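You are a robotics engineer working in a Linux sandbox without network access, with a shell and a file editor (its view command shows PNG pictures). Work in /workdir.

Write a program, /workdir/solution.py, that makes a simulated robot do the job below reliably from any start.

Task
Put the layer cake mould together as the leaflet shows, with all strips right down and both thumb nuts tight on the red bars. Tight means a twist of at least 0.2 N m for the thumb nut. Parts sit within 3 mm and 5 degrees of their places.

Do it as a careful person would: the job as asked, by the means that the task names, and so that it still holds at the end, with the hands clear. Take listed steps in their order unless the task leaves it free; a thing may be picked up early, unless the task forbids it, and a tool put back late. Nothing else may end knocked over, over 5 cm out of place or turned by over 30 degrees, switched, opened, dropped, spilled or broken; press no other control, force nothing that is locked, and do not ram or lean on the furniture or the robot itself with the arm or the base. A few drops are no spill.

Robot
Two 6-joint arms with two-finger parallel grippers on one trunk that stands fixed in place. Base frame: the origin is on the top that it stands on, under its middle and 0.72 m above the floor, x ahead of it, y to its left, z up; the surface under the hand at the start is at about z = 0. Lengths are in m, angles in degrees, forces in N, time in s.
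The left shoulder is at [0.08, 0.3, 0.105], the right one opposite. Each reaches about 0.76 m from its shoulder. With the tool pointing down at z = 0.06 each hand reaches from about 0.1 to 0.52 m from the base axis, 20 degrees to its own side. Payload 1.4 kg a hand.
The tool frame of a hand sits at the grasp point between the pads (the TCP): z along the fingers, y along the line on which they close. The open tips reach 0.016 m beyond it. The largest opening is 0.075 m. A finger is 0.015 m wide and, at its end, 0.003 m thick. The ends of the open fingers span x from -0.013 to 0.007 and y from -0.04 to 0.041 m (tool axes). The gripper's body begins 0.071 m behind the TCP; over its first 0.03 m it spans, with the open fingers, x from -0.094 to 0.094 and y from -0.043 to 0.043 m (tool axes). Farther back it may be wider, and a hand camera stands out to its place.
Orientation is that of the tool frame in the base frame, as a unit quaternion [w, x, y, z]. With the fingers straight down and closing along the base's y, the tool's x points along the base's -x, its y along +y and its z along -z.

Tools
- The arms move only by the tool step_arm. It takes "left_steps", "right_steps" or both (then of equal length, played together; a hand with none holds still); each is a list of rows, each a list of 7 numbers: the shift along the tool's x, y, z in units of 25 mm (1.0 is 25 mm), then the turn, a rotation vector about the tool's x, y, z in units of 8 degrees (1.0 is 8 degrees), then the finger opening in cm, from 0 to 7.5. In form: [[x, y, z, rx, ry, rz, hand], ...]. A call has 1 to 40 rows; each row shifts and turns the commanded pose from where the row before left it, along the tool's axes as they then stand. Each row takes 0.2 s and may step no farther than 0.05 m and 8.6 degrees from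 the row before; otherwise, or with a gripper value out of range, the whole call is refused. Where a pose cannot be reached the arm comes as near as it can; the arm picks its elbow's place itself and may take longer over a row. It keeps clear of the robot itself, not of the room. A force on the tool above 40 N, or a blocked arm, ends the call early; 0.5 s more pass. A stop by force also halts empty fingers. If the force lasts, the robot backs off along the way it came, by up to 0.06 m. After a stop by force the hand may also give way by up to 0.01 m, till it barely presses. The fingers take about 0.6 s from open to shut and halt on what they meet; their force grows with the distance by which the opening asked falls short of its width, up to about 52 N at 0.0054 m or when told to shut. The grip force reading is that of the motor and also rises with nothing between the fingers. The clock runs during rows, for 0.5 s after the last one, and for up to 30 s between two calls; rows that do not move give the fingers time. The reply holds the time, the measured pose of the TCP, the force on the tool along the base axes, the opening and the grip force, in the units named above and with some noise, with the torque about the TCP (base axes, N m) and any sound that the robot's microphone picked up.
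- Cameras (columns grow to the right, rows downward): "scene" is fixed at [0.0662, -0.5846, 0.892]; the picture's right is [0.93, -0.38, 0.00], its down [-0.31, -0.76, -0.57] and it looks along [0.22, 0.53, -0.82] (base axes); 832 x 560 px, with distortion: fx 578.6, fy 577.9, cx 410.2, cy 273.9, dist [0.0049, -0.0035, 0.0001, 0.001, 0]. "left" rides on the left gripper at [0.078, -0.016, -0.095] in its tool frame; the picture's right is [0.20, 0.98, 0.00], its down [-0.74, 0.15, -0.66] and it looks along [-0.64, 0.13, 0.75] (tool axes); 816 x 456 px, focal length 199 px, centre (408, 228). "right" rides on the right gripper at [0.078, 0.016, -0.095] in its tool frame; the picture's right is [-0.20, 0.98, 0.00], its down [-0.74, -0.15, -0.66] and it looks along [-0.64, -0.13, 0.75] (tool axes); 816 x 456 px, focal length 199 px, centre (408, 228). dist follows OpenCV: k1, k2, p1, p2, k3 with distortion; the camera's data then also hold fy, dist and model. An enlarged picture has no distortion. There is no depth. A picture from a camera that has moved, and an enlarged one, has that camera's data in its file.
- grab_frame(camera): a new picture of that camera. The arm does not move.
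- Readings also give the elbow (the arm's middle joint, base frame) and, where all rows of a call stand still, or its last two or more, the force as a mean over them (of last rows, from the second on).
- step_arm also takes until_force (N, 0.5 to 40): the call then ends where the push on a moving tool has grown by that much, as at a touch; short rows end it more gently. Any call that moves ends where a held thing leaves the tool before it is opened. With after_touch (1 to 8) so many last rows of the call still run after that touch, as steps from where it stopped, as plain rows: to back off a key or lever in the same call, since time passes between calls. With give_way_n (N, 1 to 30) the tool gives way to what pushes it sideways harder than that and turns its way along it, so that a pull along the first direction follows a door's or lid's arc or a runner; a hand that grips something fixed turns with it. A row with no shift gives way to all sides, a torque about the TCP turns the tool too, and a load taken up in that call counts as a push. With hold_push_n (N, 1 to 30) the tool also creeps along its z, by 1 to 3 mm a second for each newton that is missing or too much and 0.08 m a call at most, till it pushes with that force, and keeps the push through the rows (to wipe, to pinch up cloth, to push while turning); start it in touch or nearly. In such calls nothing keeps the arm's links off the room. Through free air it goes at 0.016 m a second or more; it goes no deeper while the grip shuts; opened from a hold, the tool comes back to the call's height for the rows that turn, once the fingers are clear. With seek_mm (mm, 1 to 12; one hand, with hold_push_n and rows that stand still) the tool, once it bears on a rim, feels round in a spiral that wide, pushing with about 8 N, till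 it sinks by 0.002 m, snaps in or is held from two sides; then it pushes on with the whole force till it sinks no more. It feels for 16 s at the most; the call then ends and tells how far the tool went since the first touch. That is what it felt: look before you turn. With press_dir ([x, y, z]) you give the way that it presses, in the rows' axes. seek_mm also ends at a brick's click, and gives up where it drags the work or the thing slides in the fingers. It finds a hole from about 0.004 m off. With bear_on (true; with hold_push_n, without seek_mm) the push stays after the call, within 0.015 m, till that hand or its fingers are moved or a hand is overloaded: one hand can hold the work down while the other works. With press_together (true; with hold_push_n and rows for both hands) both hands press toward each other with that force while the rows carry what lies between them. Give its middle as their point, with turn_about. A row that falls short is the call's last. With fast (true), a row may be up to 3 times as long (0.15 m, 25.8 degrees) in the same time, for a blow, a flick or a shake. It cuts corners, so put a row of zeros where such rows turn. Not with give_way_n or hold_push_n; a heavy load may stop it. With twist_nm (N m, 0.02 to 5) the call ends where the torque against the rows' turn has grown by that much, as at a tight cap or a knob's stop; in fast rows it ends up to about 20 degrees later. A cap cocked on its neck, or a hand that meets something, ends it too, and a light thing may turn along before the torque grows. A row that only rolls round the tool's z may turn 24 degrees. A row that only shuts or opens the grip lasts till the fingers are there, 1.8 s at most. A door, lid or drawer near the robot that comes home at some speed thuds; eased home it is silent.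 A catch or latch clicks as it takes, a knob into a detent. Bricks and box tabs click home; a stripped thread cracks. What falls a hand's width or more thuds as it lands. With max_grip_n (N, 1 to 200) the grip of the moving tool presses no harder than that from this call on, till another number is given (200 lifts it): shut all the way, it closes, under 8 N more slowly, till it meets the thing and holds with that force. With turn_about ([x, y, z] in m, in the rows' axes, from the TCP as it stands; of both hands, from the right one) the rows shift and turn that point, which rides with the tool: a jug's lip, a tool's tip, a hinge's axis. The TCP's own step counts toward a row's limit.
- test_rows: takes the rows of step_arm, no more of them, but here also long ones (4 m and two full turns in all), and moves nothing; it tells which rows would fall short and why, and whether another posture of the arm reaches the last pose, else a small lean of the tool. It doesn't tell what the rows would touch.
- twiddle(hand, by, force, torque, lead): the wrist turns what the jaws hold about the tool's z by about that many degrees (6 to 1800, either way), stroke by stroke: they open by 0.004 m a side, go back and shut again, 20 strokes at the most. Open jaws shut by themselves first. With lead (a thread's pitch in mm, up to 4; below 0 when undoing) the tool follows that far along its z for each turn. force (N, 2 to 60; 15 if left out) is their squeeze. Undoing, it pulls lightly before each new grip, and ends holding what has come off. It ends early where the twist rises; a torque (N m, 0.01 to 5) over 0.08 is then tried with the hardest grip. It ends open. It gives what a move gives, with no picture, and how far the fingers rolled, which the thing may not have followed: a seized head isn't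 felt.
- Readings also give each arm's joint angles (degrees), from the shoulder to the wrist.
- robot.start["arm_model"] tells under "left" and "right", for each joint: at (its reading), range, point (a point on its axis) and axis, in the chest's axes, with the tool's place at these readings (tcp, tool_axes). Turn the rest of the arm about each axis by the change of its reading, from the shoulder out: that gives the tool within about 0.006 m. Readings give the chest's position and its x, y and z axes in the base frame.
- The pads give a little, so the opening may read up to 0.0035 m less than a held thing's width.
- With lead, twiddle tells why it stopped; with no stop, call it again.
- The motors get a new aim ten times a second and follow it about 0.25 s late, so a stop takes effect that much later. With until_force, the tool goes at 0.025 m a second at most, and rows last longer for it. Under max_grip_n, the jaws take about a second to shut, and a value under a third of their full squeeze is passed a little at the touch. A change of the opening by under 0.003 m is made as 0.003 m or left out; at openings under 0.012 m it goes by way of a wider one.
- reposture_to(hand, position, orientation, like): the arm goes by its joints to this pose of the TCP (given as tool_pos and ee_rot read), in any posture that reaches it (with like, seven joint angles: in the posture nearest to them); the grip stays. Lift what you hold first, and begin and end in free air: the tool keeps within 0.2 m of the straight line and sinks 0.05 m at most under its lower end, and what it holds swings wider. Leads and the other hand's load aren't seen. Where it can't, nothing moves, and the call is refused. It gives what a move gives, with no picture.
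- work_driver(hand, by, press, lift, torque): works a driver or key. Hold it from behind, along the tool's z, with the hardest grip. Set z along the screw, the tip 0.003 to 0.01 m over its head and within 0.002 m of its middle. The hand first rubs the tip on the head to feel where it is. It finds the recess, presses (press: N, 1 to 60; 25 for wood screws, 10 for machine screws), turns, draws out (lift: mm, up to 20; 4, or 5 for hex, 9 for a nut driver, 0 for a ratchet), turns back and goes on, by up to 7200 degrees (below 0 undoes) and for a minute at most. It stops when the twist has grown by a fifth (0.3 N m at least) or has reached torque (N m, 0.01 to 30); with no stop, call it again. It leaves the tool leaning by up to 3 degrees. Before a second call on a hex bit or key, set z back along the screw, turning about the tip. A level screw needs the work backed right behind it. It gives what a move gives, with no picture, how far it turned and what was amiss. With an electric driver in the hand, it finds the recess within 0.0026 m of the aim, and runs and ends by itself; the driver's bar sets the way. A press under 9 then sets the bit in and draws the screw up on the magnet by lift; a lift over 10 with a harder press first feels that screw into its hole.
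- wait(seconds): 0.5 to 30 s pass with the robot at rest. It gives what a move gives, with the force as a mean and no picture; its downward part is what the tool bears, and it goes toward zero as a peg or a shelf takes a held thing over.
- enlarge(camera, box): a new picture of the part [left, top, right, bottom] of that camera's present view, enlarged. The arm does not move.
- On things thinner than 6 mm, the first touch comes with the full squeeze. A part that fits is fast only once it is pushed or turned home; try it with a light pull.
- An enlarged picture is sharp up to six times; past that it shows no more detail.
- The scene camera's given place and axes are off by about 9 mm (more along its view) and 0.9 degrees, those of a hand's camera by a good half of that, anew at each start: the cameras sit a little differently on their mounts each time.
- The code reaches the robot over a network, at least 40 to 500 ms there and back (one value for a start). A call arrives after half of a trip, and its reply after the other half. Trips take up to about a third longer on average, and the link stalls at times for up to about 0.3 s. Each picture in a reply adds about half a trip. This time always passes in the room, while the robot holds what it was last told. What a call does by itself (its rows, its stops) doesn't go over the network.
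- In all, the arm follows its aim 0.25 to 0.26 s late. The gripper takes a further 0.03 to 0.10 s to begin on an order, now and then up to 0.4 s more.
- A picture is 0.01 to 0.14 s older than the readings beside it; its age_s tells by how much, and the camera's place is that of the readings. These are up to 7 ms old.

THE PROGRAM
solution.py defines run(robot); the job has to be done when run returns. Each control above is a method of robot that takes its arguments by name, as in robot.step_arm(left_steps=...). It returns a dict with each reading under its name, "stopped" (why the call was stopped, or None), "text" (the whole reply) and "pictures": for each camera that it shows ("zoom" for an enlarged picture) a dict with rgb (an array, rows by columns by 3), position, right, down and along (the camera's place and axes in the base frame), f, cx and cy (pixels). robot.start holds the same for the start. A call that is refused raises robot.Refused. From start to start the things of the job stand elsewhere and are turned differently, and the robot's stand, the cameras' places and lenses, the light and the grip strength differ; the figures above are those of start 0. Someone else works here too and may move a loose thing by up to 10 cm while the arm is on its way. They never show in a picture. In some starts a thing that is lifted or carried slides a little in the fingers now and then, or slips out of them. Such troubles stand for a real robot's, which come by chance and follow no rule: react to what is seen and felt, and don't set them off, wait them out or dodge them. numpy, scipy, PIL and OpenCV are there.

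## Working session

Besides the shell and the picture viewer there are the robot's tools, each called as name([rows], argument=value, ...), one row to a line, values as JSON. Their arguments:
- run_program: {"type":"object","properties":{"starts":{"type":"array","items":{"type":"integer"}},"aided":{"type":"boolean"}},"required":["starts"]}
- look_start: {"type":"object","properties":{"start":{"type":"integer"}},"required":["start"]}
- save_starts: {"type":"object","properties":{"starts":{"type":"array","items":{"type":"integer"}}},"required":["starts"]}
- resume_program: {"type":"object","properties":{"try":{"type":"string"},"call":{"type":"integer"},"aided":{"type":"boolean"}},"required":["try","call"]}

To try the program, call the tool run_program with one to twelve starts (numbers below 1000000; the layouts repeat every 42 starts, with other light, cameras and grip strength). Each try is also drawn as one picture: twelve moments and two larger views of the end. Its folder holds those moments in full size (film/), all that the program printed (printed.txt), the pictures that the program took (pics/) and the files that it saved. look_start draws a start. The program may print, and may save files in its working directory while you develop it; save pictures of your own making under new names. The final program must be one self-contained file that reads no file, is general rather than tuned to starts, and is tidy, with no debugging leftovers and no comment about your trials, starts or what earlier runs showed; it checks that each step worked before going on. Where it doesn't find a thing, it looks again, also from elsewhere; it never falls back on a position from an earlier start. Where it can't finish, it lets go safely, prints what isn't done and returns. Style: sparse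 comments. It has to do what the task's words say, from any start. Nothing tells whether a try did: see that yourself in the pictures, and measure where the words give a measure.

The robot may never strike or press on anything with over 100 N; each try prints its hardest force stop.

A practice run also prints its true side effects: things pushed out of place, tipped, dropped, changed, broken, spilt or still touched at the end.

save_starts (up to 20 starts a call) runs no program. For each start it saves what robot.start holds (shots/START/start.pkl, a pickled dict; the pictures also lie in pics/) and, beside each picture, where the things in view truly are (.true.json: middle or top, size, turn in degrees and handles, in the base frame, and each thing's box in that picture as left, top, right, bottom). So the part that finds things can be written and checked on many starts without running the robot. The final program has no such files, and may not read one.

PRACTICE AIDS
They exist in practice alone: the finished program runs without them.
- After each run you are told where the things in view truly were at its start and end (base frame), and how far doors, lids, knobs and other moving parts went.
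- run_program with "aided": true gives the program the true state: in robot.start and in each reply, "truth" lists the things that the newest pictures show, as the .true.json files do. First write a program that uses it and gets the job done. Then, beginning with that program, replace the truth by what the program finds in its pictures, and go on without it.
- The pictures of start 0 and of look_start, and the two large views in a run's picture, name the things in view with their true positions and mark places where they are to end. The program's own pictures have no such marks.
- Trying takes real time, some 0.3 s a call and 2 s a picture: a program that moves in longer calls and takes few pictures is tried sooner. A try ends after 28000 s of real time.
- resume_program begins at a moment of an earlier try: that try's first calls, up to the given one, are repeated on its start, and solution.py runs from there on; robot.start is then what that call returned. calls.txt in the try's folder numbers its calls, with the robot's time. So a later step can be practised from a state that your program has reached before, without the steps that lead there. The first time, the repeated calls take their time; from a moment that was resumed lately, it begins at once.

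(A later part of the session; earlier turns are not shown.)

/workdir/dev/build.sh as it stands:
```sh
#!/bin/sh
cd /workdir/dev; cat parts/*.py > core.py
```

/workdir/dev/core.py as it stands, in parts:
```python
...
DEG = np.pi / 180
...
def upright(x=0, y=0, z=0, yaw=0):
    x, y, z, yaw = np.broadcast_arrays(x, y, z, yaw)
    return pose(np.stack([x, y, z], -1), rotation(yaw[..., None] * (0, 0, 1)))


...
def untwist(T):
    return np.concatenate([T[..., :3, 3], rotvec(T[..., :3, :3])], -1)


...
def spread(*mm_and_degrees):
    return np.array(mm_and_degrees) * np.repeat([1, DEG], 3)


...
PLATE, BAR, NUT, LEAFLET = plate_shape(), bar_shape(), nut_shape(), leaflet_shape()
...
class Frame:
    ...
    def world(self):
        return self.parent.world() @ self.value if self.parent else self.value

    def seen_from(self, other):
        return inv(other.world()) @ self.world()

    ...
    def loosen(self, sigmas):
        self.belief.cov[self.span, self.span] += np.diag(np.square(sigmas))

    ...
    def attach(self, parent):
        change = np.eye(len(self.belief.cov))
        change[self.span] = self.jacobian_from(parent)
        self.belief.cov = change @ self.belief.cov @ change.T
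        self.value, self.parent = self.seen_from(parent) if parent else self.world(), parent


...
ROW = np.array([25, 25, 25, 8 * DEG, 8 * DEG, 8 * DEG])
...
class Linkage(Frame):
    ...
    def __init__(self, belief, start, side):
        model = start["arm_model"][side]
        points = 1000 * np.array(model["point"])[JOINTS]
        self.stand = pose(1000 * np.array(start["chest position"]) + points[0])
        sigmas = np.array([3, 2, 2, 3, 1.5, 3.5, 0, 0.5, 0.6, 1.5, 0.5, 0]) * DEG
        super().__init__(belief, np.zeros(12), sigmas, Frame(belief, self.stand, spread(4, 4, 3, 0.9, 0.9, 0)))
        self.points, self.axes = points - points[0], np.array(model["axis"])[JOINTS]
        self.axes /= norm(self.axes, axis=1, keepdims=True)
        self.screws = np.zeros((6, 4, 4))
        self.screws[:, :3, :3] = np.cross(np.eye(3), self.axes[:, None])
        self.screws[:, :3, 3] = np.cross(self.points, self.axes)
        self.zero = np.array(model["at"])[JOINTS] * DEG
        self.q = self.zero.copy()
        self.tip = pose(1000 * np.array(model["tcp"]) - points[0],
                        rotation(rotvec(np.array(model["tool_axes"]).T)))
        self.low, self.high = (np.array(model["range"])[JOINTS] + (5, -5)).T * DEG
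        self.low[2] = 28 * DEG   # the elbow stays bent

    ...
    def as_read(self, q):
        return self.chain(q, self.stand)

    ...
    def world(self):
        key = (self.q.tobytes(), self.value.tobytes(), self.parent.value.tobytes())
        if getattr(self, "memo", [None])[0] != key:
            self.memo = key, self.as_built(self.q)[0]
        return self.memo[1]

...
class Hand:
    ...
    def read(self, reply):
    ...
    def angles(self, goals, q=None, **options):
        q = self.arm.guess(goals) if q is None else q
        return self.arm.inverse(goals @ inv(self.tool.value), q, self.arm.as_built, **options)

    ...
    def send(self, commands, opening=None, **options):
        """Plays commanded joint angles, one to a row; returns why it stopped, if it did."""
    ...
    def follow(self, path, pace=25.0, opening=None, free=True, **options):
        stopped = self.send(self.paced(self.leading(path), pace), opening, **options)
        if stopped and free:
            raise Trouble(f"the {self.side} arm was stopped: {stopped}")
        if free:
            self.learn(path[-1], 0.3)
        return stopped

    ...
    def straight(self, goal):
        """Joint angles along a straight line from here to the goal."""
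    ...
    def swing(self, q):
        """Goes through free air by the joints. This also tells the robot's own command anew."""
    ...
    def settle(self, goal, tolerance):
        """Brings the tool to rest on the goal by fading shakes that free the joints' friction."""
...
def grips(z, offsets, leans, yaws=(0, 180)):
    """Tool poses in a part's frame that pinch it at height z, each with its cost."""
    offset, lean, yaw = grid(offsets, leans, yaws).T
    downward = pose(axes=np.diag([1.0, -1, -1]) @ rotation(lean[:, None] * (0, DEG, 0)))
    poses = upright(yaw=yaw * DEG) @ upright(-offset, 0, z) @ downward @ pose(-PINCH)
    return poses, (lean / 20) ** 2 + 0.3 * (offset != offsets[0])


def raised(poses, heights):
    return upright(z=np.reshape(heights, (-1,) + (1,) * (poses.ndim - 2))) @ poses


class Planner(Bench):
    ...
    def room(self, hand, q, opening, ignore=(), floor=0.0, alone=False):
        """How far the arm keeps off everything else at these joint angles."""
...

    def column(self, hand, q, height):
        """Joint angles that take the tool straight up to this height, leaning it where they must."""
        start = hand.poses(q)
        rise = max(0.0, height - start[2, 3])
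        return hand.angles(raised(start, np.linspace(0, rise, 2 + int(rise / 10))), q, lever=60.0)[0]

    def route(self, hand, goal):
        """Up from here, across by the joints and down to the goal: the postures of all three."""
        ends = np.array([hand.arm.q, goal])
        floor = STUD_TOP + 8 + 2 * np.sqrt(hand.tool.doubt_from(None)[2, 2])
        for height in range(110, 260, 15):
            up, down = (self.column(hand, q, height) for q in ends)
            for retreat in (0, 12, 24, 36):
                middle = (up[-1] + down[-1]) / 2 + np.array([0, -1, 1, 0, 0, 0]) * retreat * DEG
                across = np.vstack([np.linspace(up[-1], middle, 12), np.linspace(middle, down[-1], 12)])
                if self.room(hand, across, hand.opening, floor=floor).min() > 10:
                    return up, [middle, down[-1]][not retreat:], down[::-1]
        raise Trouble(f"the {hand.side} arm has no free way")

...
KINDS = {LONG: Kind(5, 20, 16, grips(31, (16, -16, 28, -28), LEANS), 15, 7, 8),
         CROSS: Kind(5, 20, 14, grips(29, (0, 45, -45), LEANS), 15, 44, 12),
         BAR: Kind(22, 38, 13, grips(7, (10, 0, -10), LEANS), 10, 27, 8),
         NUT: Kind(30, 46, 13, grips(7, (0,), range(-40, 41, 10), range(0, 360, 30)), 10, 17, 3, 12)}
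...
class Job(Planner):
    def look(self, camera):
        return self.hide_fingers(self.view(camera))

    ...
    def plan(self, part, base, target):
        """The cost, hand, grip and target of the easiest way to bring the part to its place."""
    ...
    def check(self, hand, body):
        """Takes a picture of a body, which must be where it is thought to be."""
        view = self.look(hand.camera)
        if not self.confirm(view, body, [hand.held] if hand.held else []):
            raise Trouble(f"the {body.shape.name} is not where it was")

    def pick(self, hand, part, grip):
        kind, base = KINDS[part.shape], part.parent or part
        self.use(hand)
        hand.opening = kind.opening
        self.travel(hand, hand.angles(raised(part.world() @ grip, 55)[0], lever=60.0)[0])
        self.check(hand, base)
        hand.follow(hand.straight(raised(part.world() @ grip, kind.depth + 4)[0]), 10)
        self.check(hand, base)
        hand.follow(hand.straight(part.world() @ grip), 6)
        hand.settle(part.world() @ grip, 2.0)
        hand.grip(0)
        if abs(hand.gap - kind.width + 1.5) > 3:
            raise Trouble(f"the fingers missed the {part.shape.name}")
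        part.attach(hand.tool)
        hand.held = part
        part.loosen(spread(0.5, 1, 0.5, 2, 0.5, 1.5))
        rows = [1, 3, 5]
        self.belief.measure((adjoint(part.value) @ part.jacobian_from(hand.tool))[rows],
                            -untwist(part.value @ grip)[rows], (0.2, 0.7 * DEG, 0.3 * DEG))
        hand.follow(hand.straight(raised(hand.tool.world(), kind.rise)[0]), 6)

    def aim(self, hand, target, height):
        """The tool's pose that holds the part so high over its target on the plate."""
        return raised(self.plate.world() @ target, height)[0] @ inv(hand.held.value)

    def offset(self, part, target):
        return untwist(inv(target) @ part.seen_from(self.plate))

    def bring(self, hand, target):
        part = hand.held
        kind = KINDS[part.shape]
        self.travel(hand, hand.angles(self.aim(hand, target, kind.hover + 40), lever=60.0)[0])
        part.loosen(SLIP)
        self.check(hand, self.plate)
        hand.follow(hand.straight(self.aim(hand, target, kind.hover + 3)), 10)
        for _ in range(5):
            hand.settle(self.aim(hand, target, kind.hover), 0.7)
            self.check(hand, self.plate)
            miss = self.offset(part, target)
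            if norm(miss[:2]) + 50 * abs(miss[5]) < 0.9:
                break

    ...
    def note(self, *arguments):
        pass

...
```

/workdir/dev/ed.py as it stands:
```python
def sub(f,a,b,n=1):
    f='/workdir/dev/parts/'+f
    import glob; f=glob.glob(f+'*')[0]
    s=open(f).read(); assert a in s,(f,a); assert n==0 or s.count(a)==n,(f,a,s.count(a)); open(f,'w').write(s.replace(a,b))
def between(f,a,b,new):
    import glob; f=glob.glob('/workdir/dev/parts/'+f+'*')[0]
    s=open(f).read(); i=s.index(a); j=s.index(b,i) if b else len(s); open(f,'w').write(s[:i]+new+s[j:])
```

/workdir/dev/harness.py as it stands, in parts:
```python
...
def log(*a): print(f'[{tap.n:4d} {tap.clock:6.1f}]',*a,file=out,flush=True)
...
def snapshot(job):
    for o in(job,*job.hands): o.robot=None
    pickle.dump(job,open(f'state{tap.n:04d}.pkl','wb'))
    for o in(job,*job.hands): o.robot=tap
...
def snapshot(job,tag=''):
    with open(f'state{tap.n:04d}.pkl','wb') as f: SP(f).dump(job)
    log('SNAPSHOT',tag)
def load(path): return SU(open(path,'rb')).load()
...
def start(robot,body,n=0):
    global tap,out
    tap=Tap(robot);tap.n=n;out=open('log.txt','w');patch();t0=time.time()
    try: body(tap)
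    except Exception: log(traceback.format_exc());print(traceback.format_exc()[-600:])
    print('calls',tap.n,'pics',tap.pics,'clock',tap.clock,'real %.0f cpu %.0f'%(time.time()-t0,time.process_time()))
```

```bash
cd /workdir/runs/015_start8; cut -c1-260 log.txt; python - <<'E'
import pickle
s=pickle.load(open('/workdir/shots/8/start.pkl','rb'))
m=s['arm_model']['left']
for k in m: print(k,m[k])
E
```

```text
[ 280  515.3] MEASURE 0 (np.float64(0.7359793627495927), array([-0.13,  0.01,  0.02, -0.01, -0.11,  0.03])) [69.07 11.68 84.48 76.99 89.5  13.45] [ 2.3 -4.1  2.1]
[ 282  521.9] MEASURE 1 (np.float64(0.7405675753664547), array([-0.15, -0.07,  0.12, -0.09, -0.14,  0.  ])) [69.1  11.65 84.61 76.95 89.51 13.45] [ 2.2 -4.   2.3]
[ 284  528.5] MEASURE 2 (np.float64(0.7389026910097966), array([-0.13, -0.  ,  0.03, -0.02, -0.13,  0.05])) [69.13 11.64 84.66 76.96 89.52 13.47] [ 1.  -3.2  1.6]
at [0.56, 24.81, 0.0, 78.24, 77.26, 89.54, 0.44]
range [[-148.0, 173.0], [-88.0, 118.0], [0.0, 0.0], [2.0, 175.0], [-88.0, 88.0], [2.0, 178.0], [-118.0, 118.0]]
point [[0.06, 0.3, -0.0409], [0.08, 0.2998, 0.0], [0.08, 0.2998, 0.0], [0.1908, 0.2987, 0.2397], [0.443, 0.2962, 0.2428], [0.4821, 0.2958, 0.1686], [0.4424, 0.296, 0.1335]]
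axis [[0.0, 0.0, -1.0], [0.0098, 1.0, 0.0], [0.0, 0.0, 0.0], [0.0098, 1.0, 0.0], [0.0098, 1.0, 0.0], [0.9999, -0.0098, -0.0054], [0.0055, 0.008, 1.0]]
slides [False, False, False, False, False, False, False]
tcp [0.3977, 0.295, 0.0028]
tool_axes [[-1.0, 0.0021, 0.0055], [0.0021, 1.0, -0.008], [-0.0055, -0.008, -1.0]]
```

```bash
cat > /workdir/solution.py <<'E'
import sys; sys.path.insert(0,'/workdir/dev')
import harness as H
from core import *
def body(robot):
    for k in range(6):
        r=robot.grab_frame(camera='left'); t=[x for x in r['truth'] if x['name']=='thumb nut']
        H.log(r['pictures']['left']['position'],r['pictures']['left'].get('age_s'),[x['centre'] for x in t])
    r=robot.wait(seconds=0.5); H.log(r['left_tool_pos'],r['left_joint angles'])
def run(robot): H.start(robot,body,277)
E
```

```text
(no output)
```

resume_program(try="013_start8", call=277, aided=true)

```text
start 8: the program ran to its end; ended at 519 s after 7 calls; force stops 0; side effects: chan nut is still touched; picture: runs/016_start8/film.png
truly, at the start (base frame, m): mould base plate middle [0.22, -0.045, 0.039], turned 123.0 degrees; long mould strip middle [0.221, 0.238, 0.031], turned -94.0 degrees; long mould strip middle [0.261, 0.236, 0.031], turned -94.0 degrees; long mould strip middle [0.301, 0.233, 0.031], turned -94.0 degrees; long mould strip middle [0.341, 0.231, 0.031], turned -94.0 degrees; cross mould strip middle [0.175, -0.341, 0.029], turned -77.0 degrees; cross mould strip middle [0.214, -0.332, 0.029], turned -77.0 degrees; cross mould strip middle [0.253, -0.324, 0.029], turned -77.0 degrees; clamp bar middle [0.407, -0.329, 0.008], turned 90.0 degrees; clamp bar middle [0.497, -0.202, 0.008], turned 89.0 degrees; thumb nut middle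 [0.471, -0.054, 0.008], turned -18.0 degrees; thumb nut middle [0.523, 0.085, 0.008], turned 67.0 degrees; long strip holder middle [0.281, 0.235, 0.011], turned -94.0 degrees; cross strip holder middle [0.214, -0.332, 0.011], turned -77.0 degrees; sieve middle [0.67, -0.49, 0.046], turned -100.0 degrees; leaflet middle [0.682, -0.011, 0.133], turned -88.0 degrees
truly, at the end (base frame, m): mould base plate middle [0.22, -0.045, 0.039], turned 123.0 degrees; long mould strip middle [0.163, -0.082, 0.031], turned -57.0 degrees; long mould strip middle [0.2, -0.057, 0.031], turned -57.0 degrees; long mould strip middle [0.238, -0.032, 0.031], turned -57.0 degrees; long mould strip middle [0.275, -0.007, 0.031], turned 123.0 degrees; cross mould strip middle [0.249, -0.091, 0.033], turned 33.0 degrees; cross mould strip middle [0.219, -0.045, 0.033], turned 33.0 degrees; cross mould strip middle [0.189, 0.001, 0.033], turned 34.0 degrees; clamp bar middle [0.171, 0.029, 0.055], turned 33.0 degrees; clamp bar middle [0.268, -0.118, 0.055], turned -146.0 degrees; thumb nut middle [0.471, -0.054, 0.008], turned -18.0 degrees; thumb nut middle [0.17, 0.033, 0.13], turned 130.0 degrees; cross strip holder middle [0.213, -0.332, 0.011], turned -77.0 degrees; long strip holder middle [0.281, 0.235, 0.011], turned -93.0 degrees
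calls 284 pics 6 clock 518.7 real 8 cpu 1
```

```bash
cd /workdir/runs/016_start8; cut -c1-260 log.txt; tail -9 calls.txt
```

```text
[ 278    0.0] [0.1  0.07 0.24] 0.097 [[0.471, -0.054, 0.008], [0.188, -0.006, 0.175]]
[ 279    0.0] [0.1  0.07 0.24] 0.105 [[0.471, -0.054, 0.008], [0.184, 0.003, 0.166]]
[ 280    0.0] [0.1  0.07 0.24] 0.09 [[0.471, -0.054, 0.008], [0.178, 0.016, 0.149]]
[ 281    0.0] [0.1  0.07 0.24] 0.079 [[0.471, -0.054, 0.008], [0.172, 0.03, 0.134]]
[ 282    0.0] [0.1  0.07 0.24] 0.1 [[0.471, -0.054, 0.008], [0.17, 0.033, 0.13]]
[ 283    0.0] [0.1  0.07 0.24] 0.082 [[0.471, -0.054, 0.008], [0.17, 0.033, 0.13]]
[ 284  518.7] [0.1587, 0.0082, 0.1507] [68.9, 12.4, 0.0, 84.3, 77.8, 89.2, 13.3]
276 510.6 s step_arm
277 512.6 s reposture_to
278 513.1 s grab_frame
279 513.9 s grab_frame
280 514.6 s grab_frame
281 515.3 s grab_frame
282 516.1 s grab_frame
283 516.9 s grab_frame
284 518.7 s wait
```

```bash
cat > /workdir/solution.py <<'E'
import sys; sys.path.insert(0,'/workdir/dev')
import harness as H
from core import *
def body(robot):
    job=Job(robot)
    for h in job.hands:
      for el,j6s in ((75,(-110,-90,-60,-30,0,30,60,90,110)),(40,(-90,0,90))):
        for j6 in j6s:
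            A=np.array([0,10 if el>50 else 30,el,70,90,j6])*DEG
            h.swing(A)
            qs=np.array([A+np.eye(6)[3]*d*DEG for d in range(0,19,1)])
            qs[0]=h.command
            poses=h.arm.as_read(qs)[0]
            rows=np.insert(untwist(inv(poses[:-1])@poses[1:])/ROW,6,7.5,axis=1)
            r=robot.r.test_rows(**{h.side+'_steps':rows.tolist()})
            H.log(h.side,el,j6,r['text'][:300].replace('\n',' | '))
def run(robot): H.start(robot,body)
E
```

```text
(no output)
```

resume_program(try="010_start8", call=0)

```text
refused: call: 1 to 137 in that try
```

```bash
cd /workdir/runs/017_start8; grep -v swing log.txt | cut -c1-330
```

```text
bash: cd: /workdir/runs/017_start8: No such file or directory
grep: log.txt: No such file or directory
```

resume_program(try="010_start8", call=1)

```text
start 8: the program ran to its end; ended at 2 s after 0 calls; force stops 0; side effects: none; picture: runs/017_start8/film.png
truly, at the start (base frame, m): mould base plate middle [0.22, -0.045, 0.039], turned 123.0 degrees; long mould strip middle [0.221, 0.238, 0.031], turned -94.0 degrees; long mould strip middle [0.261, 0.236, 0.031], turned -94.0 degrees; long mould strip middle [0.301, 0.233, 0.031], turned -94.0 degrees; long mould strip middle [0.341, 0.231, 0.031], turned -94.0 degrees; cross mould strip middle [0.175, -0.341, 0.029], turned -77.0 degrees; cross mould strip middle [0.214, -0.332, 0.029], turned -77.0 degrees; cross mould strip middle [0.253, -0.324, 0.029], turned -77.0 degrees; clamp bar middle [0.407, -0.329, 0.008], turned 90.0 degrees; clamp bar middle [0.497, -0.202, 0.008], turned 89.0 degrees; thumb nut middle [0.471, -0.054, 0.008], turned -18.0 degrees; thumb nut middle [0.523, 0.085, 0.008], turned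 67.0 degrees; long strip holder middle [0.281, 0.235, 0.011], turned -94.0 degrees; cross strip holder middle [0.214, -0.332, 0.011], turned -77.0 degrees; sieve middle [0.67, -0.49, 0.046], turned -100.0 degrees; leaflet middle [0.682, -0.011, 0.133], turned -88.0 degrees
truly, at the end (base frame, m): mould base plate middle [0.22, -0.045, 0.039], turned 123.0 degrees; long mould strip middle [0.221, 0.238, 0.031], turned -94.0 degrees; long mould strip middle [0.261, 0.236, 0.031], turned -94.0 degrees; long mould strip middle [0.301, 0.233, 0.031], turned -94.0 degrees; long mould strip middle [0.341, 0.231, 0.031], turned -94.0 degrees; cross mould strip middle [0.175, -0.341, 0.029], turned -77.0 degrees; cross mould strip middle [0.214, -0.332, 0.029], turned -77.0 degrees; cross mould strip middle [0.253, -0.324, 0.029], turned -77.0 degrees; clamp bar middle [0.407, -0.329, 0.008], turned 90.0 degrees; clamp bar middle [0.497, -0.202, 0.008], turned 89.0 degrees; thumb nut middle [0.471, -0.054, 0.008], turned -18.0 degrees; thumb nut middle [0.523, 0.085, 0.008], turned 67.0 degrees; long strip holder middle [0.281, 0.235, 0.011], turned -94.0 degrees; cross strip holder middle [0.214, -0.332, 0.011], turned -77.0 degrees; sieve middle [0.67, -0.49, 0.046], turned -100.0 degrees; leaflet middle [0.682, -0.011, 0.133], turned -88.0 degrees
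Traceback (most recent call last):
  File "/workdir/dev/harness.py", line 91, in start
    try: body(tap)
         ~~~~^^^^^
  File "solution.py", line 5, in body
    job=Job(robot)
  File "/workdir/dev/core.py", line 798, in __init__
    self.hands = [Hand(robot, self.belief, side) for side in ("left", "right")]
                  ~~~~^^^^^^^^^^^^^^^^^^^^^^^^^^
  File "/workdir/dev/core.py", line 644, in __init__
    picture = robot.start["pictures"][side]
              ~~~~~~~~~~~~~~~~~~~~~~~^^^^^^
KeyError: 'left'

calls 0 pics 0 clock 0 real 0 cpu 1
```

```bash
cd /workdir/runs/017_start8; grep -v swing log.txt | cut -c1-330
```

```text
[   0    0.0] Traceback (most recent call last):
  File "/workdir/dev/harness.py", line 91, in start
    try: body(tap)
         ~~~~^^^^^
  File "solution.py", line 5, in body
    job=Job(robot)
  File "/workdir/dev/core.py", line 798, in __init__
    self.hands = [Hand(robot, self.belief, side) for side in ("left", "right")]
                  ~~~~^^^^^^^^^^^^^^^^^^^^^^^^^^
  File "/workdir/dev/core.py", line 644, in __init__
    picture = robot.start["pictures"][side]
              ~~~~~~~~~~~~~~~~~~~~~~~^^^^^^
KeyError: 'left'
```

```bash
cd /workdir; sed -i "s|job=Job(robot)|job=H.load('/workdir/runs/011_start8/state0263.pkl'); job.use(job.hands[0])|; s|np.array(\[0,10 if|np.array([-35,10 if|; s|H.start(robot,body)|H.start(robot,body,263)|" solution.py
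```

```text
(no output)
```

resume_program(try="011_start8", call=263)

```text
start 8: the program ran to its end; ended at 541 s after 51 calls; force stops 0; side effects: none; picture: runs/018_start8/film.png
truly, at the start (base frame, m): mould base plate middle [0.22, -0.045, 0.039], turned 123.0 degrees; long mould strip middle [0.221, 0.238, 0.031], turned -94.0 degrees; long mould strip middle [0.261, 0.236, 0.031], turned -94.0 degrees; long mould strip middle [0.301, 0.233, 0.031], turned -94.0 degrees; long mould strip middle [0.341, 0.231, 0.031], turned -94.0 degrees; cross mould strip middle [0.175, -0.341, 0.029], turned -77.0 degrees; cross mould strip middle [0.214, -0.332, 0.029], turned -77.0 degrees; cross mould strip middle [0.253, -0.324, 0.029], turned -77.0 degrees; clamp bar middle [0.407, -0.329, 0.008], turned 90.0 degrees; clamp bar middle [0.497, -0.202, 0.008], turned 89.0 degrees; thumb nut middle [0.471, -0.054, 0.008], turned -18.0 degrees; thumb nut middle [0.523, 0.085, 0.008], turned 67.0 degrees; long strip holder middle [0.281, 0.235, 0.011], turned -94.0 degrees; cross strip holder middle [0.214, -0.332, 0.011], turned -77.0 degrees; sieve middle [0.67, -0.49, 0.046], turned -100.0 degrees; leaflet middle [0.682, -0.011, 0.133], turned -88.0 degrees
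truly, at the end (base frame, m): mould base plate middle [0.22, -0.045, 0.039], turned 123.0 degrees; long mould strip middle [0.163, -0.082, 0.031], turned -57.0 degrees; long mould strip middle [0.2, -0.057, 0.031], turned -57.0 degrees; long mould strip middle [0.238, -0.032, 0.031], turned -57.0 degrees; long mould strip middle [0.275, -0.007, 0.031], turned 123.0 degrees; cross mould strip middle [0.249, -0.091, 0.033], turned 33.0 degrees; cross mould strip middle [0.219, -0.045, 0.033], turned 33.0 degrees; cross mould strip middle [0.189, 0.001, 0.033], turned 34.0 degrees; clamp bar middle [0.171, 0.029, 0.055], turned 33.0 degrees; clamp bar middle [0.268, -0.118, 0.055], turned -146.0 degrees; thumb nut middle [0.471, -0.054, 0.008], turned -18.0 degrees; thumb nut middle [0.523, 0.085, 0.008], turned 67.0 degrees; sieve middle [0.67, -0.49, 0.046], turned -100.0 degrees
calls 290 pics 0 clock 540.5 real 32 cpu 1
```

```bash
cd /workdir/runs/018_start8; grep -v swing log.txt | cut -c1-300
```

```text
[ 264  486.3]   follow right miss [ 0.05  0.05 -0.34  0.2  -0.03  0.04] [ 0.29 -0.69  1.15  0.08  0.06  0.01] F [-2.  -4.8 -4.6]
[ 266  489.8]   follow right miss [-0.03  0.02  0.23 -0.29 -0.07  0.09] [ 0.18 -0.19 -1.13  0.07  0.04 -0.12] F [-2.8  0.  -1. ]
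[ 267  491.7] left 75 -110 every row is in reach
[ 268  493.8] left 75 -90 every row is in reach
[ 269  495.7] left 75 -60 every row is in reach
[ 270  497.6] left 75 -30 every row is in reach
[ 271  499.5] left 75 0 every row is in reach
[ 272  501.4] left 75 30 every row is in reach
[ 273  503.2] left 75 60 every row is in reach
[ 274  505.2] left 75 90 every row is in reach
[ 275  507.1] left 75 110 every row is in reach
[ 276  510.2] left 40 -90 every row is in reach
[ 277  512.6] left 40 0 every row is in reach
[ 278  514.9] left 40 90 every row is in reach
[ 279  517.4] right 75 -110 every row is in reach
[ 280  519.3] right 75 -90 every row is in reach
[ 281  521.2] right 75 -60 every row is in reach
[ 282  523.2] right 75 -30 every row is in reach
[ 283  525.1] right 75 0 every row is in reach
[ 284  527.0] right 75 30 every row is in reach
[ 285  529.0] right 75 60 every row is in reach
[ 286  531.0] right 75 90 every row is in reach
[ 287  533.0] right 75 110 every row is in reach
[ 288  535.9] right 40 -90 every row is in reach
[ 289  538.2] right 40 0 every row is in reach
[ 290  540.5] right 40 90 every row is in reach
```

```bash
cd /workdir/runs; grep -h -A1 -E 'swing .* 8[0-3]\.[0-9 ]* +[0-9.]+ +[-0-9.]+ *\] miss' 010_start8/log.txt 011_start8/log.txt | grep -v '^--' | cut -c1-150 | head -24
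```

```text
[  37   68.9]   swing left [56.85 32.26 53.28 83.   89.79  1.02] miss [-0.27  0.06  0.27 -0.01  0.2  -0.39] sag [ 0.   -0.13 -0.02 -0.06 -0.04  0.1 ]
[  38   70.5]   follow left miss [-0.26  0.36 -0.38  0.41  0.01 -0.  ] [-0.26 -1.83 -0.55  0.02 -0.38  0.27] F [ 3.7 -6.4  1.6]
[  69  128.6]   swing left [62.91 32.55 52.34 83.   89.36  7.25] miss [-0.06  0.28 -0.24  0.2   0.64 -0.14] sag [-0.07 -0.01 -0.28  0.04 -0.01 -0.11]
[  70  130.2]   follow left miss [-0.05  0.8   0.63 -0.36  0.07  0.28] [-0.58 -0.58 -7.66  0.19 -1.05  0.35] F [ 2.4 -4.7  2.8]
[  96  177.8]   swing left [68.75 33.49 50.52 83.   89.07 13.25] miss [-0.07  0.    0.21 -0.23  0.67  0.25] sag [-0.05 -0.06 -0.18  0.04 -0.01 -0.04]
[  97  179.5]   follow left miss [-0.15  1.38  0.03  0.13 -0.02 -0.01] [-0.21 -1.29 -9.02  0.32 -1.5   0.18] F [-0.3  2.1  0.8]
[ 123  226.2]   swing left [74.36 35.5  46.97 83.   88.98 19.09] miss [-0.02 -0.07  0.28 -0.51  0.88  0.19] sag [ 0.01 -0.14 -0.12  0.01  0.03  0.09]
[ 124  227.9]   follow left miss [-0.1   0.29 -0.14  0.25 -0.16  0.21] [-0.42 -0.24 -1.26 -0.03 -0.43  0.32] F [-0.8  8.  -2.3]
[ 140  256.9]   swing right [-30.93 -25.66 124.28  83.    90.84  45.64] miss [ 0.36  0.54 -0.1   0.02  0.87  0.23] sag [-0.    0.1  -0.08  0.13  0.08 
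[ 141  258.6]   follow right miss [ 0.15  0.07  0.02 -0.27 -0.15  0.07] [ 0.1  -1.28 -0.27  0.23  0.01  0.08] F [0.1 0.  2.1]
[ 149  272.0]   swing right [44.33 10.81 85.85 83.   89.91 10.23] miss [ 0.03 -0.27  0.07 -0.31 -0.18  0.13] sag [-0.14  0.08 -0.08  0.02 -0.08 -0.1 ]
[ 150  273.6]   follow right miss [ 0.02 -0.16 -0.22  0.19  0.03 -0.05] [-0.05  0.03  1.67  0.01  0.19  0.07] F [-2.5 -2.3 -1.2]
[ 164  300.5]   swing right [-18.95 -20.58 120.76  80.09  95.    57.93] miss [-0.14  0.47 -0.    0.45 -0.41 -0.46] sag [-0.02 -0.2   0.01  0.1  -0.12 
[ 165  301.9]   follow right miss [ 0.29  0.27 -0.06 -0.07  0.34  0.39] [ 0.33 -0.58 -0.61 -0.27  0.22 -0.09] F [4.9 0.  3.1]
[ 200  366.6]   swing right [62.77 17.69 79.69 80.8  92.36 28.69] miss [ 0.4   0.    0.19 -0.01  0.34  0.29] sag [-0.2  -0.13 -0.19  0.02 -0.06 -0.2 ]
[ 201  366.6]   confirm right base plate True blur 0.9 moved [-0.02  0.01 -0.   -0.   -0.    0.  ] like 0.93 b0.79/489 c0.75/134 l0.83/167 l0.83/181 l
[ 216  400.6]   swing right [ 5.96 36.33 57.39 83.   89.95 96.57] miss [ 0.16  0.53 -0.12  0.19 -0.06 -0.13] sag [ 0.15 -0.11 -0.27  0.13 -0.02 -0.02]
[ 217  402.2]   follow right miss [-0.23  0.11  0.27 -0.37 -0.14  0.14] [ 1.35 -0.89 -1.89 -0.03 -0.14 -0.38] F [3.1 0.7 2.5]
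[ 225  414.8]   swing right [38.76 14.53 86.3  81.66 90.19  4.74] miss [-0.02 -0.24  0.57  0.5   0.08  0.14] sag [ 0.07 -0.09 -0.55  0.1   0.03 -0.03]
[ 226  414.8]   confirm right base plate True blur 1.5 moved [-0.01 -0.02 -0.   -0.    0.01 -0.01] like 0.03 b0.67/261 c0.87/139 l0.84/144 l0.80/145 l
[ 239  440.5]   swing right [  1.82  19.08  81.62  82.07  85.66 -88.92] miss [ 0.05 -0.1   0.24 -0.11  0.15  0.08] sag [-0.08 -0.05 -0.21  0.12 -0.07 
[ 240  442.2]   follow right miss [ 0.22  0.17  0.23 -0.32 -0.15  0.07] [ 1.64  0.22 -2.22  0.1   0.14  0.14] F [ 0.6 -0.5  2.2]
[ 248  455.1]   swing right [66.29 23.26 73.4  81.4  92.7  32.29] miss [ 0.1   0.5  -0.79  1.59  0.2  -0.01] sag [ 0.07 -0.12 -0.24  0.16 -0.03  0.06]
[ 249  455.1]   confirm right base plate True blur 1.0 moved [ 0.01  0.04 -0.    0.    0.    0.  ] like 0.86 b0.78/311 c0.88/135 c0.88/211 l0.83/124 l
```

```bash
cd /workdir/dev && python - <<'E'
from ed import *
sub('e','self.low[2] = 28 * DEG   # the elbow stays bent','self.low[2] = 38 * DEG   # near a straight elbow the readings mislead')
between('g','    def column(','    def route(','''    def column(self, hand, q, height):
        """Joint angles that take the tool straight up to this height, leaning it off the limits."""
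        start = hand.poses(q)
        rise = max(0.0, height - start[2, 3])
        heights = np.linspace(0, rise, 2 + int(rise / 10))
        return hand.angles(raised(start, heights), q, lever=60.0,
                           slack=-np.outer(np.minimum(heights / 40, 1), EASE))[0]

''')
sub('g','PINCH = ','EASE = np.array([0, 0, 12, 5, 0, 0]) * DEG   # further margin to the limits in free air\nPINCH = ')
sub('h','55)[0], lever=60.0)[0])','55)[0], lever=60.0, slack=-EASE)[0])')
sub('h','kind.hover + 40), lever=60.0)[0])','kind.hover + 40), lever=60.0, slack=-EASE)[0])')
E
./build.sh
cat > /workdir/solution.py <<'E'
import sys; sys.path.insert(0,'/workdir/dev')
import harness as H
from core import *
def body(robot):
    job=H.load('/workdir/runs/011_start8/state0263.pkl')
    for h in job.hands: h.arm.low[2]=38*DEG
    part=job.nuts[1]
    _, hand, grip, target = job.plan(part, job.plate.world(), upright(-88,0,63))
    for i in range(2):
        part=job.nuts[1]
    KINDS[NUT].grips,KINDS[NUT].costs=grips(7,(0,),(0,),range(0,360,30))
    _, hand, grip, target = job.plan(part, job.plate.world(), upright(-88,0,63))
    job.pick(hand,part,grip); job.bring(hand,target); H.snapshot(job)
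    job.note('brought',hand,part,target)
    for z in (14,12,10,8,6):
        hand.follow(hand.straight(job.aim(hand, target, z)), 2, free=False)
        job.check(hand,job.plate); job.note('z%d'%z,hand,part,target)
    H.snapshot(job)
    hand.send([hand.arm.q + hand.sag] * 2)
    for k in range(3):
        r=robot.twiddle(hand=hand.side,by=360,lead=1.25,torque=0.3); hand.read(r); H.log(r['text'])
        v=job.look(hand.camera); job.note('tw',hand,part,target)
def run(robot): H.start(robot,body,263)
E
```

```text
(no output)
```

resume_program(try="011_start8", call=263, aided=true)

```text
start 8: the program ran to its end; ended at 641 s after 40 calls; force stops 0; side effects: chan nut is still touched; picture: runs/019_start8/film.png
truly, at the start (base frame, m): mould base plate middle [0.22, -0.045, 0.039], turned 123.0 degrees; long mould strip middle [0.221, 0.238, 0.031], turned -94.0 degrees; long mould strip middle [0.261, 0.236, 0.031], turned -94.0 degrees; long mould strip middle [0.301, 0.233, 0.031], turned -94.0 degrees; long mould strip middle [0.341, 0.231, 0.031], turned -94.0 degrees; cross mould strip middle [0.175, -0.341, 0.029], turned -77.0 degrees; cross mould strip middle [0.214, -0.332, 0.029], turned -77.0 degrees; cross mould strip middle [0.253, -0.324, 0.029], turned -77.0 degrees; clamp bar middle [0.407, -0.329, 0.008], turned 90.0 degrees; clamp bar middle [0.497, -0.202, 0.008], turned 89.0 degrees; thumb nut middle [0.471, -0.054, 0.008], turned -18.0 degrees; thumb nut middle [0.523, 0.085, 0.008], turned 67.0 degrees; long strip holder middle [0.281, 0.235, 0.011], turned -94.0 degrees; cross strip holder middle [0.214, -0.332, 0.011], turned -77.0 degrees; sieve middle [0.67, -0.49, 0.046], turned -100.0 degrees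; leaflet middle [0.682, -0.011, 0.133], turned -88.0 degrees
truly, at the end (base frame, m): mould base plate middle [0.22, -0.045, 0.039], turned 124.0 degrees; long mould strip middle [0.163, -0.082, 0.031], turned -56.0 degrees; long mould strip middle [0.201, -0.057, 0.031], turned -56.0 degrees; long mould strip middle [0.238, -0.032, 0.031], turned -56.0 degrees; long mould strip middle [0.275, -0.007, 0.031], turned 123.0 degrees; cross mould strip middle [0.249, -0.091, 0.033], turned 33.0 degrees; cross mould strip middle [0.219, -0.045, 0.033], turned 33.0 degrees; cross mould strip middle [0.189, 0.001, 0.033], turned 34.0 degrees; clamp bar middle [0.171, 0.029, 0.055], turned 33.0 degrees; clamp bar middle [0.268, -0.118, 0.055], turned -146.0 degrees; thumb nut middle [0.268, -0.118, 0.078], turned -22.0 degrees; thumb nut middle [0.523, 0.085, 0.008], turned 67.0 degrees; long strip holder middle [0.281, 0.235, 0.011], turned -93.0 degrees; cross strip holder middle [0.213, -0.332, 0.011], turned -77.0 degrees; leaflet middle [0.682, -0.011, 0.133], turned -88.0 degrees
calls 303 pics 13 clock 640.1 real 195 cpu 9
```

```bash
cd /workdir/runs/019_start8; cat log.txt | grep -v -e '^right_[ew]' -e '^chest' -e '^left' -e swing -e confirm -e follow| sed 's/ lag \[[^]]*\]//; s/ tool .*//' | cut -c1-420
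```

```text
[ 263    0.0] plan thumb nut 1.62 right lean -10 [ 2.38  1.37 19.72]
[ 263    0.0] plan thumb nut 2.53 right lean 0 [ 0.43 -0.25 20.  ]
[ 271  501.0]   settle right [-0.19 -0.12  0.5   0.08  0.16  0.05]
[ 272  503.3]   grip right 0 gap 28.8 58.4
[ 277  509.9]   held [ -0.84  -0.1   19.71   0.24  -0.58 -30.  ]
[ 283  526.9]   settle right [-0.57  0.08 -0.27 -0.01 -0.01 -0.25]
[ 284  526.9]   held [ -1.1   -0.17  19.96   0.39  -0.83 -30.  ]
[ 285  531.0]   settle right [-0.07  0.34  0.08  0.12 -0.1   0.11]
[ 286  531.0]   held [ -1.25  -0.23  20.1    0.5   -1.01 -30.  ]
[ 286  531.0] SNAPSHOT 
[ 286  531.0] brought thumb nut off [-0.67  0.24 16.53  0.25  0.26 -0.12] F [-1.9 -1.5 -2. ] gap 28.8 truth ([0.268, -0.118, 0.088], 74.0, 1, [0.08, 0.097])
[ 288  534.4]   held [ -1.33  -0.26  20.17   0.58  -1.13 -30.  ]
[ 288  534.4] z14 thumb nut off [ 0.28 -0.76 13.18 -0.07  0.15 -0.07] F [-0.2  1.2  1.5] gap 28.8 truth ([0.267, -0.118, 0.085], 75.0, 1, [0.077, 0.094])
[ 290  537.1]   held [ -1.4   -0.28  20.22   0.65  -1.24 -30.  ]
[ 290  537.1] z12 thumb nut off [ 0.04  0.45 11.26 -0.02  0.05 -0.08] F [-2.3 -0.8  0.9] gap 28.8 truth ([0.268, -0.118, 0.083], 75.0, 1, [0.075, 0.092])
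[ 292  540.0]   held [ -1.44  -0.3   20.26   0.71  -1.3  -30.  ]
[ 292  540.0] z10 thumb nut off [-0.17  0.54  8.96  0.01 -0.01 -0.07] F [-0.1  0.   0.9] gap 28.8 truth ([0.268, -0.118, 0.081], 74.0, 1, [0.073, 0.09])
[ 294  542.6]   held [ -1.5   -0.31  20.3    0.77  -1.45 -30.  ]
[ 294  542.6] z8 thumb nut off [-0.18  0.89  6.32  0.21  0.19 -0.08] F [4.1 3.7 5.9] gap 28.8 truth ([0.268, -0.118, 0.078], 74.0, 0, [0.07, 0.086])
[ 296  545.3]   held [ -1.55  -0.33  20.33   0.83  -1.59 -30.  ]
[ 296  545.3] z6 thumb nut off [-0.25  0.93  6.24  0.25  0.27 -0.07] F [-1.5 -1.8 -1.3] gap 28.8 truth ([0.268, -0.118, 0.078], 74.0, 0, [0.07, 0.086])
[ 296  545.3] SNAPSHOT 
[ 298  588.0]    text twiddle the arm has no room for the strokes ['fingers rolled: 103.0', 'strokes: 5', 'stopped: the arm has no room for the strokes']
[ 298  588.0] clock: 588.0
right_tool_pos: [0.27, -0.1297, 0.0865]
right_ft_force: [1.7, 1.5, 0.5]
right_finger_gap: 0.0276
right_grip_force: 10.3
right_joint angles: [30.7, -1.0, 0.0, 114.3, 70.8, 89.8, 117.7]
fingers rolled: 103.0
strokes: 5
stopped: the arm has no room for the strokes
[ 299  588.0] tw thumb nut off [   7.22    3.93    4.88    2.22   -1.85 -121.03] F [1.7 1.5 0.5] gap 27.6 truth ([0.268, -0.118, 0.078], -24.0, 0, [0.07, 0.086])
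[ 300  614.1]    text twiddle the arm has no room for the strokes ['fingers rolled: 3.0', 'strokes: 3', 'stopped: the arm has no room for the strokes']
[ 300  614.1] clock: 614.1
right_tool_pos: [0.2701, -0.1324, 0.0842]
right_ft_force: [0.3, 1.7, -0.6]
right_finger_gap: 0.0273
right_grip_force: 14.3
right_joint angles: [29.9, -0.5, 0.0, 114.4, 71.1, 89.4, 117.6]
fingers rolled: 3.0
strokes: 3
stopped: the arm has no room for the strokes
[ 301  614.1] tw thumb nut off [  10.      4.97    2.53    2.13   -3.09 -121.77] F [ 0.3  1.7 -0.6] gap 27.3 truth ([0.268, -0.118, 0.078], -23.0, 0, [0.07, 0.086])
[ 302  640.1]    text twiddle the arm has no room for the strokes ['fingers rolled: 3.0', 'strokes: 3', 'stopped: the arm has no room for the strokes']
[ 302  640.1] clock: 640.1
right_tool_pos: [0.2696, -0.1349, 0.0823]
right_ft_force: [2.7, 2.8, 0.6]
right_finger_gap: 0.0276
right_grip_force: 15.4
right_joint angles: [29.3, -1.0, 0.0, 115.3, 70.5, 89.2, 117.6]
fingers rolled: 3.0
strokes: 3
stopped: the arm has no room for the strokes
[ 303  640.1] tw thumb nut off [  12.06    5.54    0.81    1.92   -3.05 -122.12] F [2.7 2.8 0.6] gap 27.6 truth ([0.268, -0.118, 0.078], -22.0, 0, [0.07, 0.086])
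```

```bash
cat > /workdir/solution.py <<'E'
import sys; sys.path.insert(0,'/workdir/dev')
import harness as H
from core import *
def arc(self,hand,nut):
    centre=self.plate.world()@upright(*nut.seen_from(self.plate)[:3,3]*(1,0,0),63)
    best=(0,)
    for lean in (0,-10,10,-20,20,-30,30):
        poses=grips(7,(0,),(lean,),range(720,0,-10))[0]
        q,miss=hand.angles(centre@raised(poses,(0,7)))
        fine=(miss<0.3).all(0)&(self.room(hand,q[0],40,[nut,self.plate,*self.bars],alone=True)>8)
        run=0
        for i,ok in enumerate(fine):
            run=(run+1)*ok
            if run-abs(lean)/5>best[0]: best=(run-abs(lean)/5,poses[i+1-run:i+1],lean,q[0,i+1-run],q[0,i])
    return best
def body(robot):
    job=H.load('/workdir/runs/019_start8/state0296.pkl')
    hand=job.hands[1]; nut=hand.held; target=upright(-88,0,63)
    hand.send([hand.arm.q + hand.sag] * 2)
    hand.grip(42); nut.attach(job.plate); hand.held=None
    _,poses,lean,qa,qb=arc(job,hand,nut); H.log(lean,len(poses),qa/DEG,qb/DEG)
    z=70.
    def path(ps,z0,z1):
        zs=np.linspace(z0,z1,len(ps))
        return hand.angles(job.plate.world()@upright(-88,0,zs)@ps)[0]
    for k in range(12):
        back=path(poses,z,z); i=abs(back[:,5]-hand.arm.q[5]).argmin()
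        hand.follow(back[:i+1][::-1])
        nut.loosen(spread(.1,.1,1,.2,.2,0)); job.check(hand,job.plate); job.note('back',hand,nut,target)
        z=63+job.offset(nut,target)[2]
        hand.settle(hand.poses(path(poses,z,z)[0]),2.0)
        hand.grip(0); H.snapshot(job)
        p=path(poses,z,z-0.8)
        st=hand.follow(p,free=False,twist_nm=0.3); H.log('turned',(hand.arm.q[5]-p[0,5])/DEG,st,robot.last['right_wrist_torque'],(hand.command-hand.arm.q)/DEG)
        if st: break
        hand.grip(42)
    H.snapshot(job); job.look(hand.camera); job.note('end',hand,nut,target)
def run(robot): H.start(robot,body,296)
E
```

```text
(no output)
```

resume_program(try="019_start8", call=296, aided=true)

```text
start 8: the program ran to its end; ended at 550 s after 2 calls; force stops 0; side effects: none; picture: runs/020_start8/film.png
truly, at the start (base frame, m): mould base plate middle [0.22, -0.045, 0.039], turned 123.0 degrees; long mould strip middle [0.221, 0.238, 0.031], turned -94.0 degrees; long mould strip middle [0.261, 0.236, 0.031], turned -94.0 degrees; long mould strip middle [0.301, 0.233, 0.031], turned -94.0 degrees; long mould strip middle [0.341, 0.231, 0.031], turned -94.0 degrees; cross mould strip middle [0.175, -0.341, 0.029], turned -77.0 degrees; cross mould strip middle [0.214, -0.332, 0.029], turned -77.0 degrees; cross mould strip middle [0.253, -0.324, 0.029], turned -77.0 degrees; clamp bar middle [0.407, -0.329, 0.008], turned 90.0 degrees; clamp bar middle [0.497, -0.202, 0.008], turned 89.0 degrees; thumb nut middle [0.471, -0.054, 0.008], turned -18.0 degrees; thumb nut middle [0.523, 0.085, 0.008], turned 67.0 degrees; long strip holder middle [0.281, 0.235, 0.011], turned -94.0 degrees; cross strip holder middle [0.214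, -0.332, 0.011], turned -77.0 degrees; sieve middle [0.67, -0.49, 0.046], turned -100.0 degrees; leaflet middle [0.682, -0.011, 0.133], turned -88.0 degrees
truly, at the end (base frame, m): mould base plate middle [0.22, -0.045, 0.039], turned 123.0 degrees; long mould strip middle [0.163, -0.082, 0.031], turned -57.0 degrees; long mould strip middle [0.2, -0.057, 0.031], turned -57.0 degrees; long mould strip middle [0.238, -0.032, 0.031], turned -57.0 degrees; long mould strip middle [0.275, -0.007, 0.031], turned 123.0 degrees; cross mould strip middle [0.249, -0.091, 0.033], turned 33.0 degrees; cross mould strip middle [0.219, -0.045, 0.033], turned 33.0 degrees; cross mould strip middle [0.189, 0.001, 0.033], turned 34.0 degrees; clamp bar middle [0.171, 0.029, 0.055], turned 33.0 degrees; clamp bar middle [0.268, -0.118, 0.055], turned -146.0 degrees; thumb nut middle [0.268, -0.118, 0.078], turned 74.0 degrees; thumb nut middle [0.523, 0.085, 0.008], turned 67.0 degrees; long strip holder middle [0.281, 0.235, 0.011], turned -93.0 degrees; cross strip holder middle [0.213, -0.332, 0.011], turned -77.0 degrees; leaflet middle [0.682, -0.011, 0.133], turned -88.0 degrees
Traceback (most recent call last):
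  File "/workdir/dev/harness.py", line 91, in start
    try: body(tap)
         ~~~~^^^^^
  File "solution.py", line 21, in body
    _,poses,lean,qa,qb=arc(job,hand,nut); H.log(lean,len(poses),qa/DEG,qb/DEG)
    ^^^^^^^^^^^^^^^^^^
ValueError: not enough values to unpack (expected 5, got 1)

calls 298 pics 0 clock 549.3 real 6 cpu 1
```

```bash
cd /workdir/runs/020_start8; cat log.txt | grep -v -e swing -e confirm -e SNAP -e 'grip r' -e settle -e follow| sed 's/ lag \[[^]]*\]//; s/ tool .*//' | cut -c1-260
```

```text
[ 298  549.3] Traceback (most recent call last):
  File "/workdir/dev/harness.py", line 91, in start
    try: body(tap)
         ~~~~^^^^^
  File "solution.py", line 21, in body
    _,poses,lean,qa,qb=arc(job,hand,nut); H.log(lean,len(poses),qa/DEG,qb/DEG)
    ^^^^^^^^^^^^^^^^^^
ValueError: not enough values to unpack (expected 5, got 1)
```

```bash
cd /workdir; sed -i 's/upright(\*nut.seen_from(self.plate)\[:3,3\]\*(1,0,0),63)/upright(-88,0,63)/' solution.py
```

```text
(no output)
```

resume_program(try="019_start8", call=296, aided=true)

```text
start 8: the program ran to its end; ended at 748 s after 54 calls; force stops 0; side effects: chan nut is still touched; picture: runs/021_start8/film.png
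truly, at the start (base frame, m): mould base plate middle [0.22, -0.045, 0.039], turned 123.0 degrees; long mould strip middle [0.221, 0.238, 0.031], turned -94.0 degrees; long mould strip middle [0.261, 0.236, 0.031], turned -94.0 degrees; long mould strip middle [0.301, 0.233, 0.031], turned -94.0 degrees; long mould strip middle [0.341, 0.231, 0.031], turned -94.0 degrees; cross mould strip middle [0.175, -0.341, 0.029], turned -77.0 degrees; cross mould strip middle [0.214, -0.332, 0.029], turned -77.0 degrees; cross mould strip middle [0.253, -0.324, 0.029], turned -77.0 degrees; clamp bar middle [0.407, -0.329, 0.008], turned 90.0 degrees; clamp bar middle [0.497, -0.202, 0.008], turned 89.0 degrees; thumb nut middle [0.471, -0.054, 0.008], turned -18.0 degrees; thumb nut middle [0.523, 0.085, 0.008], turned 67.0 degrees; long strip holder middle [0.281, 0.235, 0.011], turned -94.0 degrees; cross strip holder middle [0.214, -0.332, 0.011], turned -77.0 degrees; sieve middle [0.67, -0.49, 0.046], turned -100.0 degrees; leaflet middle [0.682, -0.011, 0.133], turned -88.0 degrees
truly, at the end (base frame, m): mould base plate middle [0.22, -0.045, 0.039], turned 123.0 degrees; long mould strip middle [0.163, -0.082, 0.031], turned -57.0 degrees; long mould strip middle [0.2, -0.057, 0.031], turned -57.0 degrees; long mould strip middle [0.238, -0.033, 0.031], turned -57.0 degrees; long mould strip middle [0.276, -0.008, 0.031], turned 123.0 degrees; cross mould strip middle [0.249, -0.091, 0.033], turned 33.0 degrees; cross mould strip middle [0.219, -0.045, 0.033], turned 33.0 degrees; cross mould strip middle [0.189, 0.001, 0.033], turned 33.0 degrees; clamp bar middle [0.171, 0.029, 0.055], turned 33.0 degrees; clamp bar middle [0.268, -0.118, 0.055], turned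 -147.0 degrees; thumb nut middle [0.268, -0.119, 0.071], turned 29.0 degrees; thumb nut middle [0.523, 0.085, 0.008], turned 67.0 degrees; long strip holder middle [0.281, 0.235, 0.011], turned -93.0 degrees; cross strip holder middle [0.213, -0.332, 0.011], turned -77.0 degrees; leaflet middle [0.682, -0.011, 0.133], turned -88.0 degrees
calls 350 pics 11 clock 747.1 real 307 cpu 7
```

```bash
cd /workdir/runs/021_start8; cat log.txt | grep -v -e swing -e confirm -e SNAP -e 'grip r' -e settle -e follow| sed 's/ lag \[[^]]*\]//; s/ tool .*//' | cut -c1-260
```

```text
[ 298  549.3] 0 24 [  48.11    0.43  113.79   68.57   90.15 -105.93] [ 31.6    0.5  113.87  68.59  90.26 107.56]
[ 300  554.1] back thumb nut off [ -1.2   -0.98   7.51  -0.45   0.39 119.86] F [2.3 2.8 0.6] gap 41.8 truth ([0.268, -0.118, 0.078], 74.0, 0, [0.07, 0.086])
[ 303  567.0] turned 213.08215290523893 None [-0.01, -0.06, 0.1] [ 0.12 -0.48  0.51 -0.12 -0.04  0.42]
[ 306  576.0] back thumb nut off [ -1.08  -0.96   6.76  -0.5    0.23 119.86] F [2.9 5.2 2.2] gap 41.8 truth ([0.268, -0.118, 0.078], -153.0, 0, [0.07, 0.086])
[ 309  589.5] turned 212.93857044428637 None [-0.09, 0.06, 0.1] [ 0.18 -0.28  0.2   0.33  0.09  0.57]
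[ 312  598.7] back thumb nut off [ -0.98  -0.99   6.01  -0.62   0.04 119.87] F [1.6 3.2 1.1] gap 42.5 truth ([0.268, -0.119, 0.077], -22.0, 0, [0.069, 0.085])
[ 314  609.3] turned 212.91948993977732 None [-0.14, 0.19, 0.02] [ 0.22 -0.58  0.43  0.11  0.04  0.59]
[ 317  618.4] back thumb nut off [ -0.92  -0.99   5.2   -0.69  -0.18 119.87] F [2.  4.7 2.2] gap 41.8 truth ([0.268, -0.119, 0.076], 109.0, 0, [0.068, 0.084])
[ 319  628.7] turned 212.62025289188324 None [-0.21, 0.11, 0.09] [ 0.15 -0.44  0.39  0.3   0.01  0.82]
[ 322  637.8] back thumb nut off [ -0.83  -0.95   4.29  -0.81  -0.35 119.87] F [1.5 3.4 1.8] gap 41.8 truth ([0.268, -0.119, 0.075], -120.0, 0, [0.067, 0.083])
[ 324  648.3] turned 212.5843809143358 None [-0.02, -0.04, 0.06] [ 0.14 -0.62  0.5   0.26  0.06  0.91]
[ 327  657.3] back thumb nut off [ -0.8   -0.92   3.48  -0.84  -0.56 119.87] F [1.2 3.5 0.9] gap 41.8 truth ([0.268, -0.119, 0.074], 9.0, 0, [0.066, 0.082])
[ 329  668.4] turned 212.69791062945893 None [0.05, -0.29, 0.09] [ 0.3  -0.75  0.58  0.21  0.28  0.88]
[ 332  677.5] back thumb nut off [ -0.72  -0.9    2.61  -0.87  -0.65 119.87] F [-0.2  1.1 -0.1] gap 42.2 truth ([0.268, -0.119, 0.074], 137.0, 0, [0.066, 0.082])
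[ 334  687.7] turned 212.59823101728767 None [-0.11, -0.39, 0.11] [ 0.29 -0.75  0.62  0.08  0.    0.91]
[ 337  696.8] back thumb nut off [ -0.68  -0.82   1.86  -0.92  -0.84 119.86] F [4.1 4.6 1.5] gap 41.8 truth ([0.268, -0.119, 0.073], -97.0, 0, [0.065, 0.081])
[ 339  707.3] turned 212.26237631095194 None [-0.21, -0.14, 0.12] [ 0.25 -0.84  0.37  0.62  0.35  1.18]
[ 342  716.3] back thumb nut off [ -0.64  -0.74   1.01  -0.93  -1.02 119.86] F [2.1 4.3 0.6] gap 41.8 truth ([0.268, -0.119, 0.072], 36.0, 0, [0.064, 0.08])
[ 344  726.8] turned 212.83719846420544 None [-0.25, -0.06, 0.12] [ 0.39 -0.55  0.29  0.62  0.61  0.72]
[ 347  735.8] back thumb nut off [ -0.54  -0.67   0.06  -0.87  -1.17 119.86] F [2.1 4.3 1.3] gap 41.8 truth ([0.268, -0.119, 0.071], 171.0, 0, [0.063, 0.079])
[ 349  747.1]    text step_arm stopped in row 21 (right hand): the torque grew by the amount asked; the commanded pose is now the measured one ['stopped in row 21 (right hand): the torque grew by the amount asked; the commanded pose is now the measured one']
[ 349  747.1] turned 133.94596146473432 stopped in row 21 (right hand): the torque grew by the amount asked; the commanded pose is now the measured one [-0.16, -0.1, -0.25] [ 0.13 -0.18 -0.17  0.68  0.35  0.03]
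[ 350  747.1] end thumb nut off [ -0.54  -0.67   0.06  -0.87  -1.17 119.86] F [-0.6 -0.8  0.8] gap 27.0 truth ([0.268, -0.119, 0.071], 29.0, 0, [0.063, 0.079])
```

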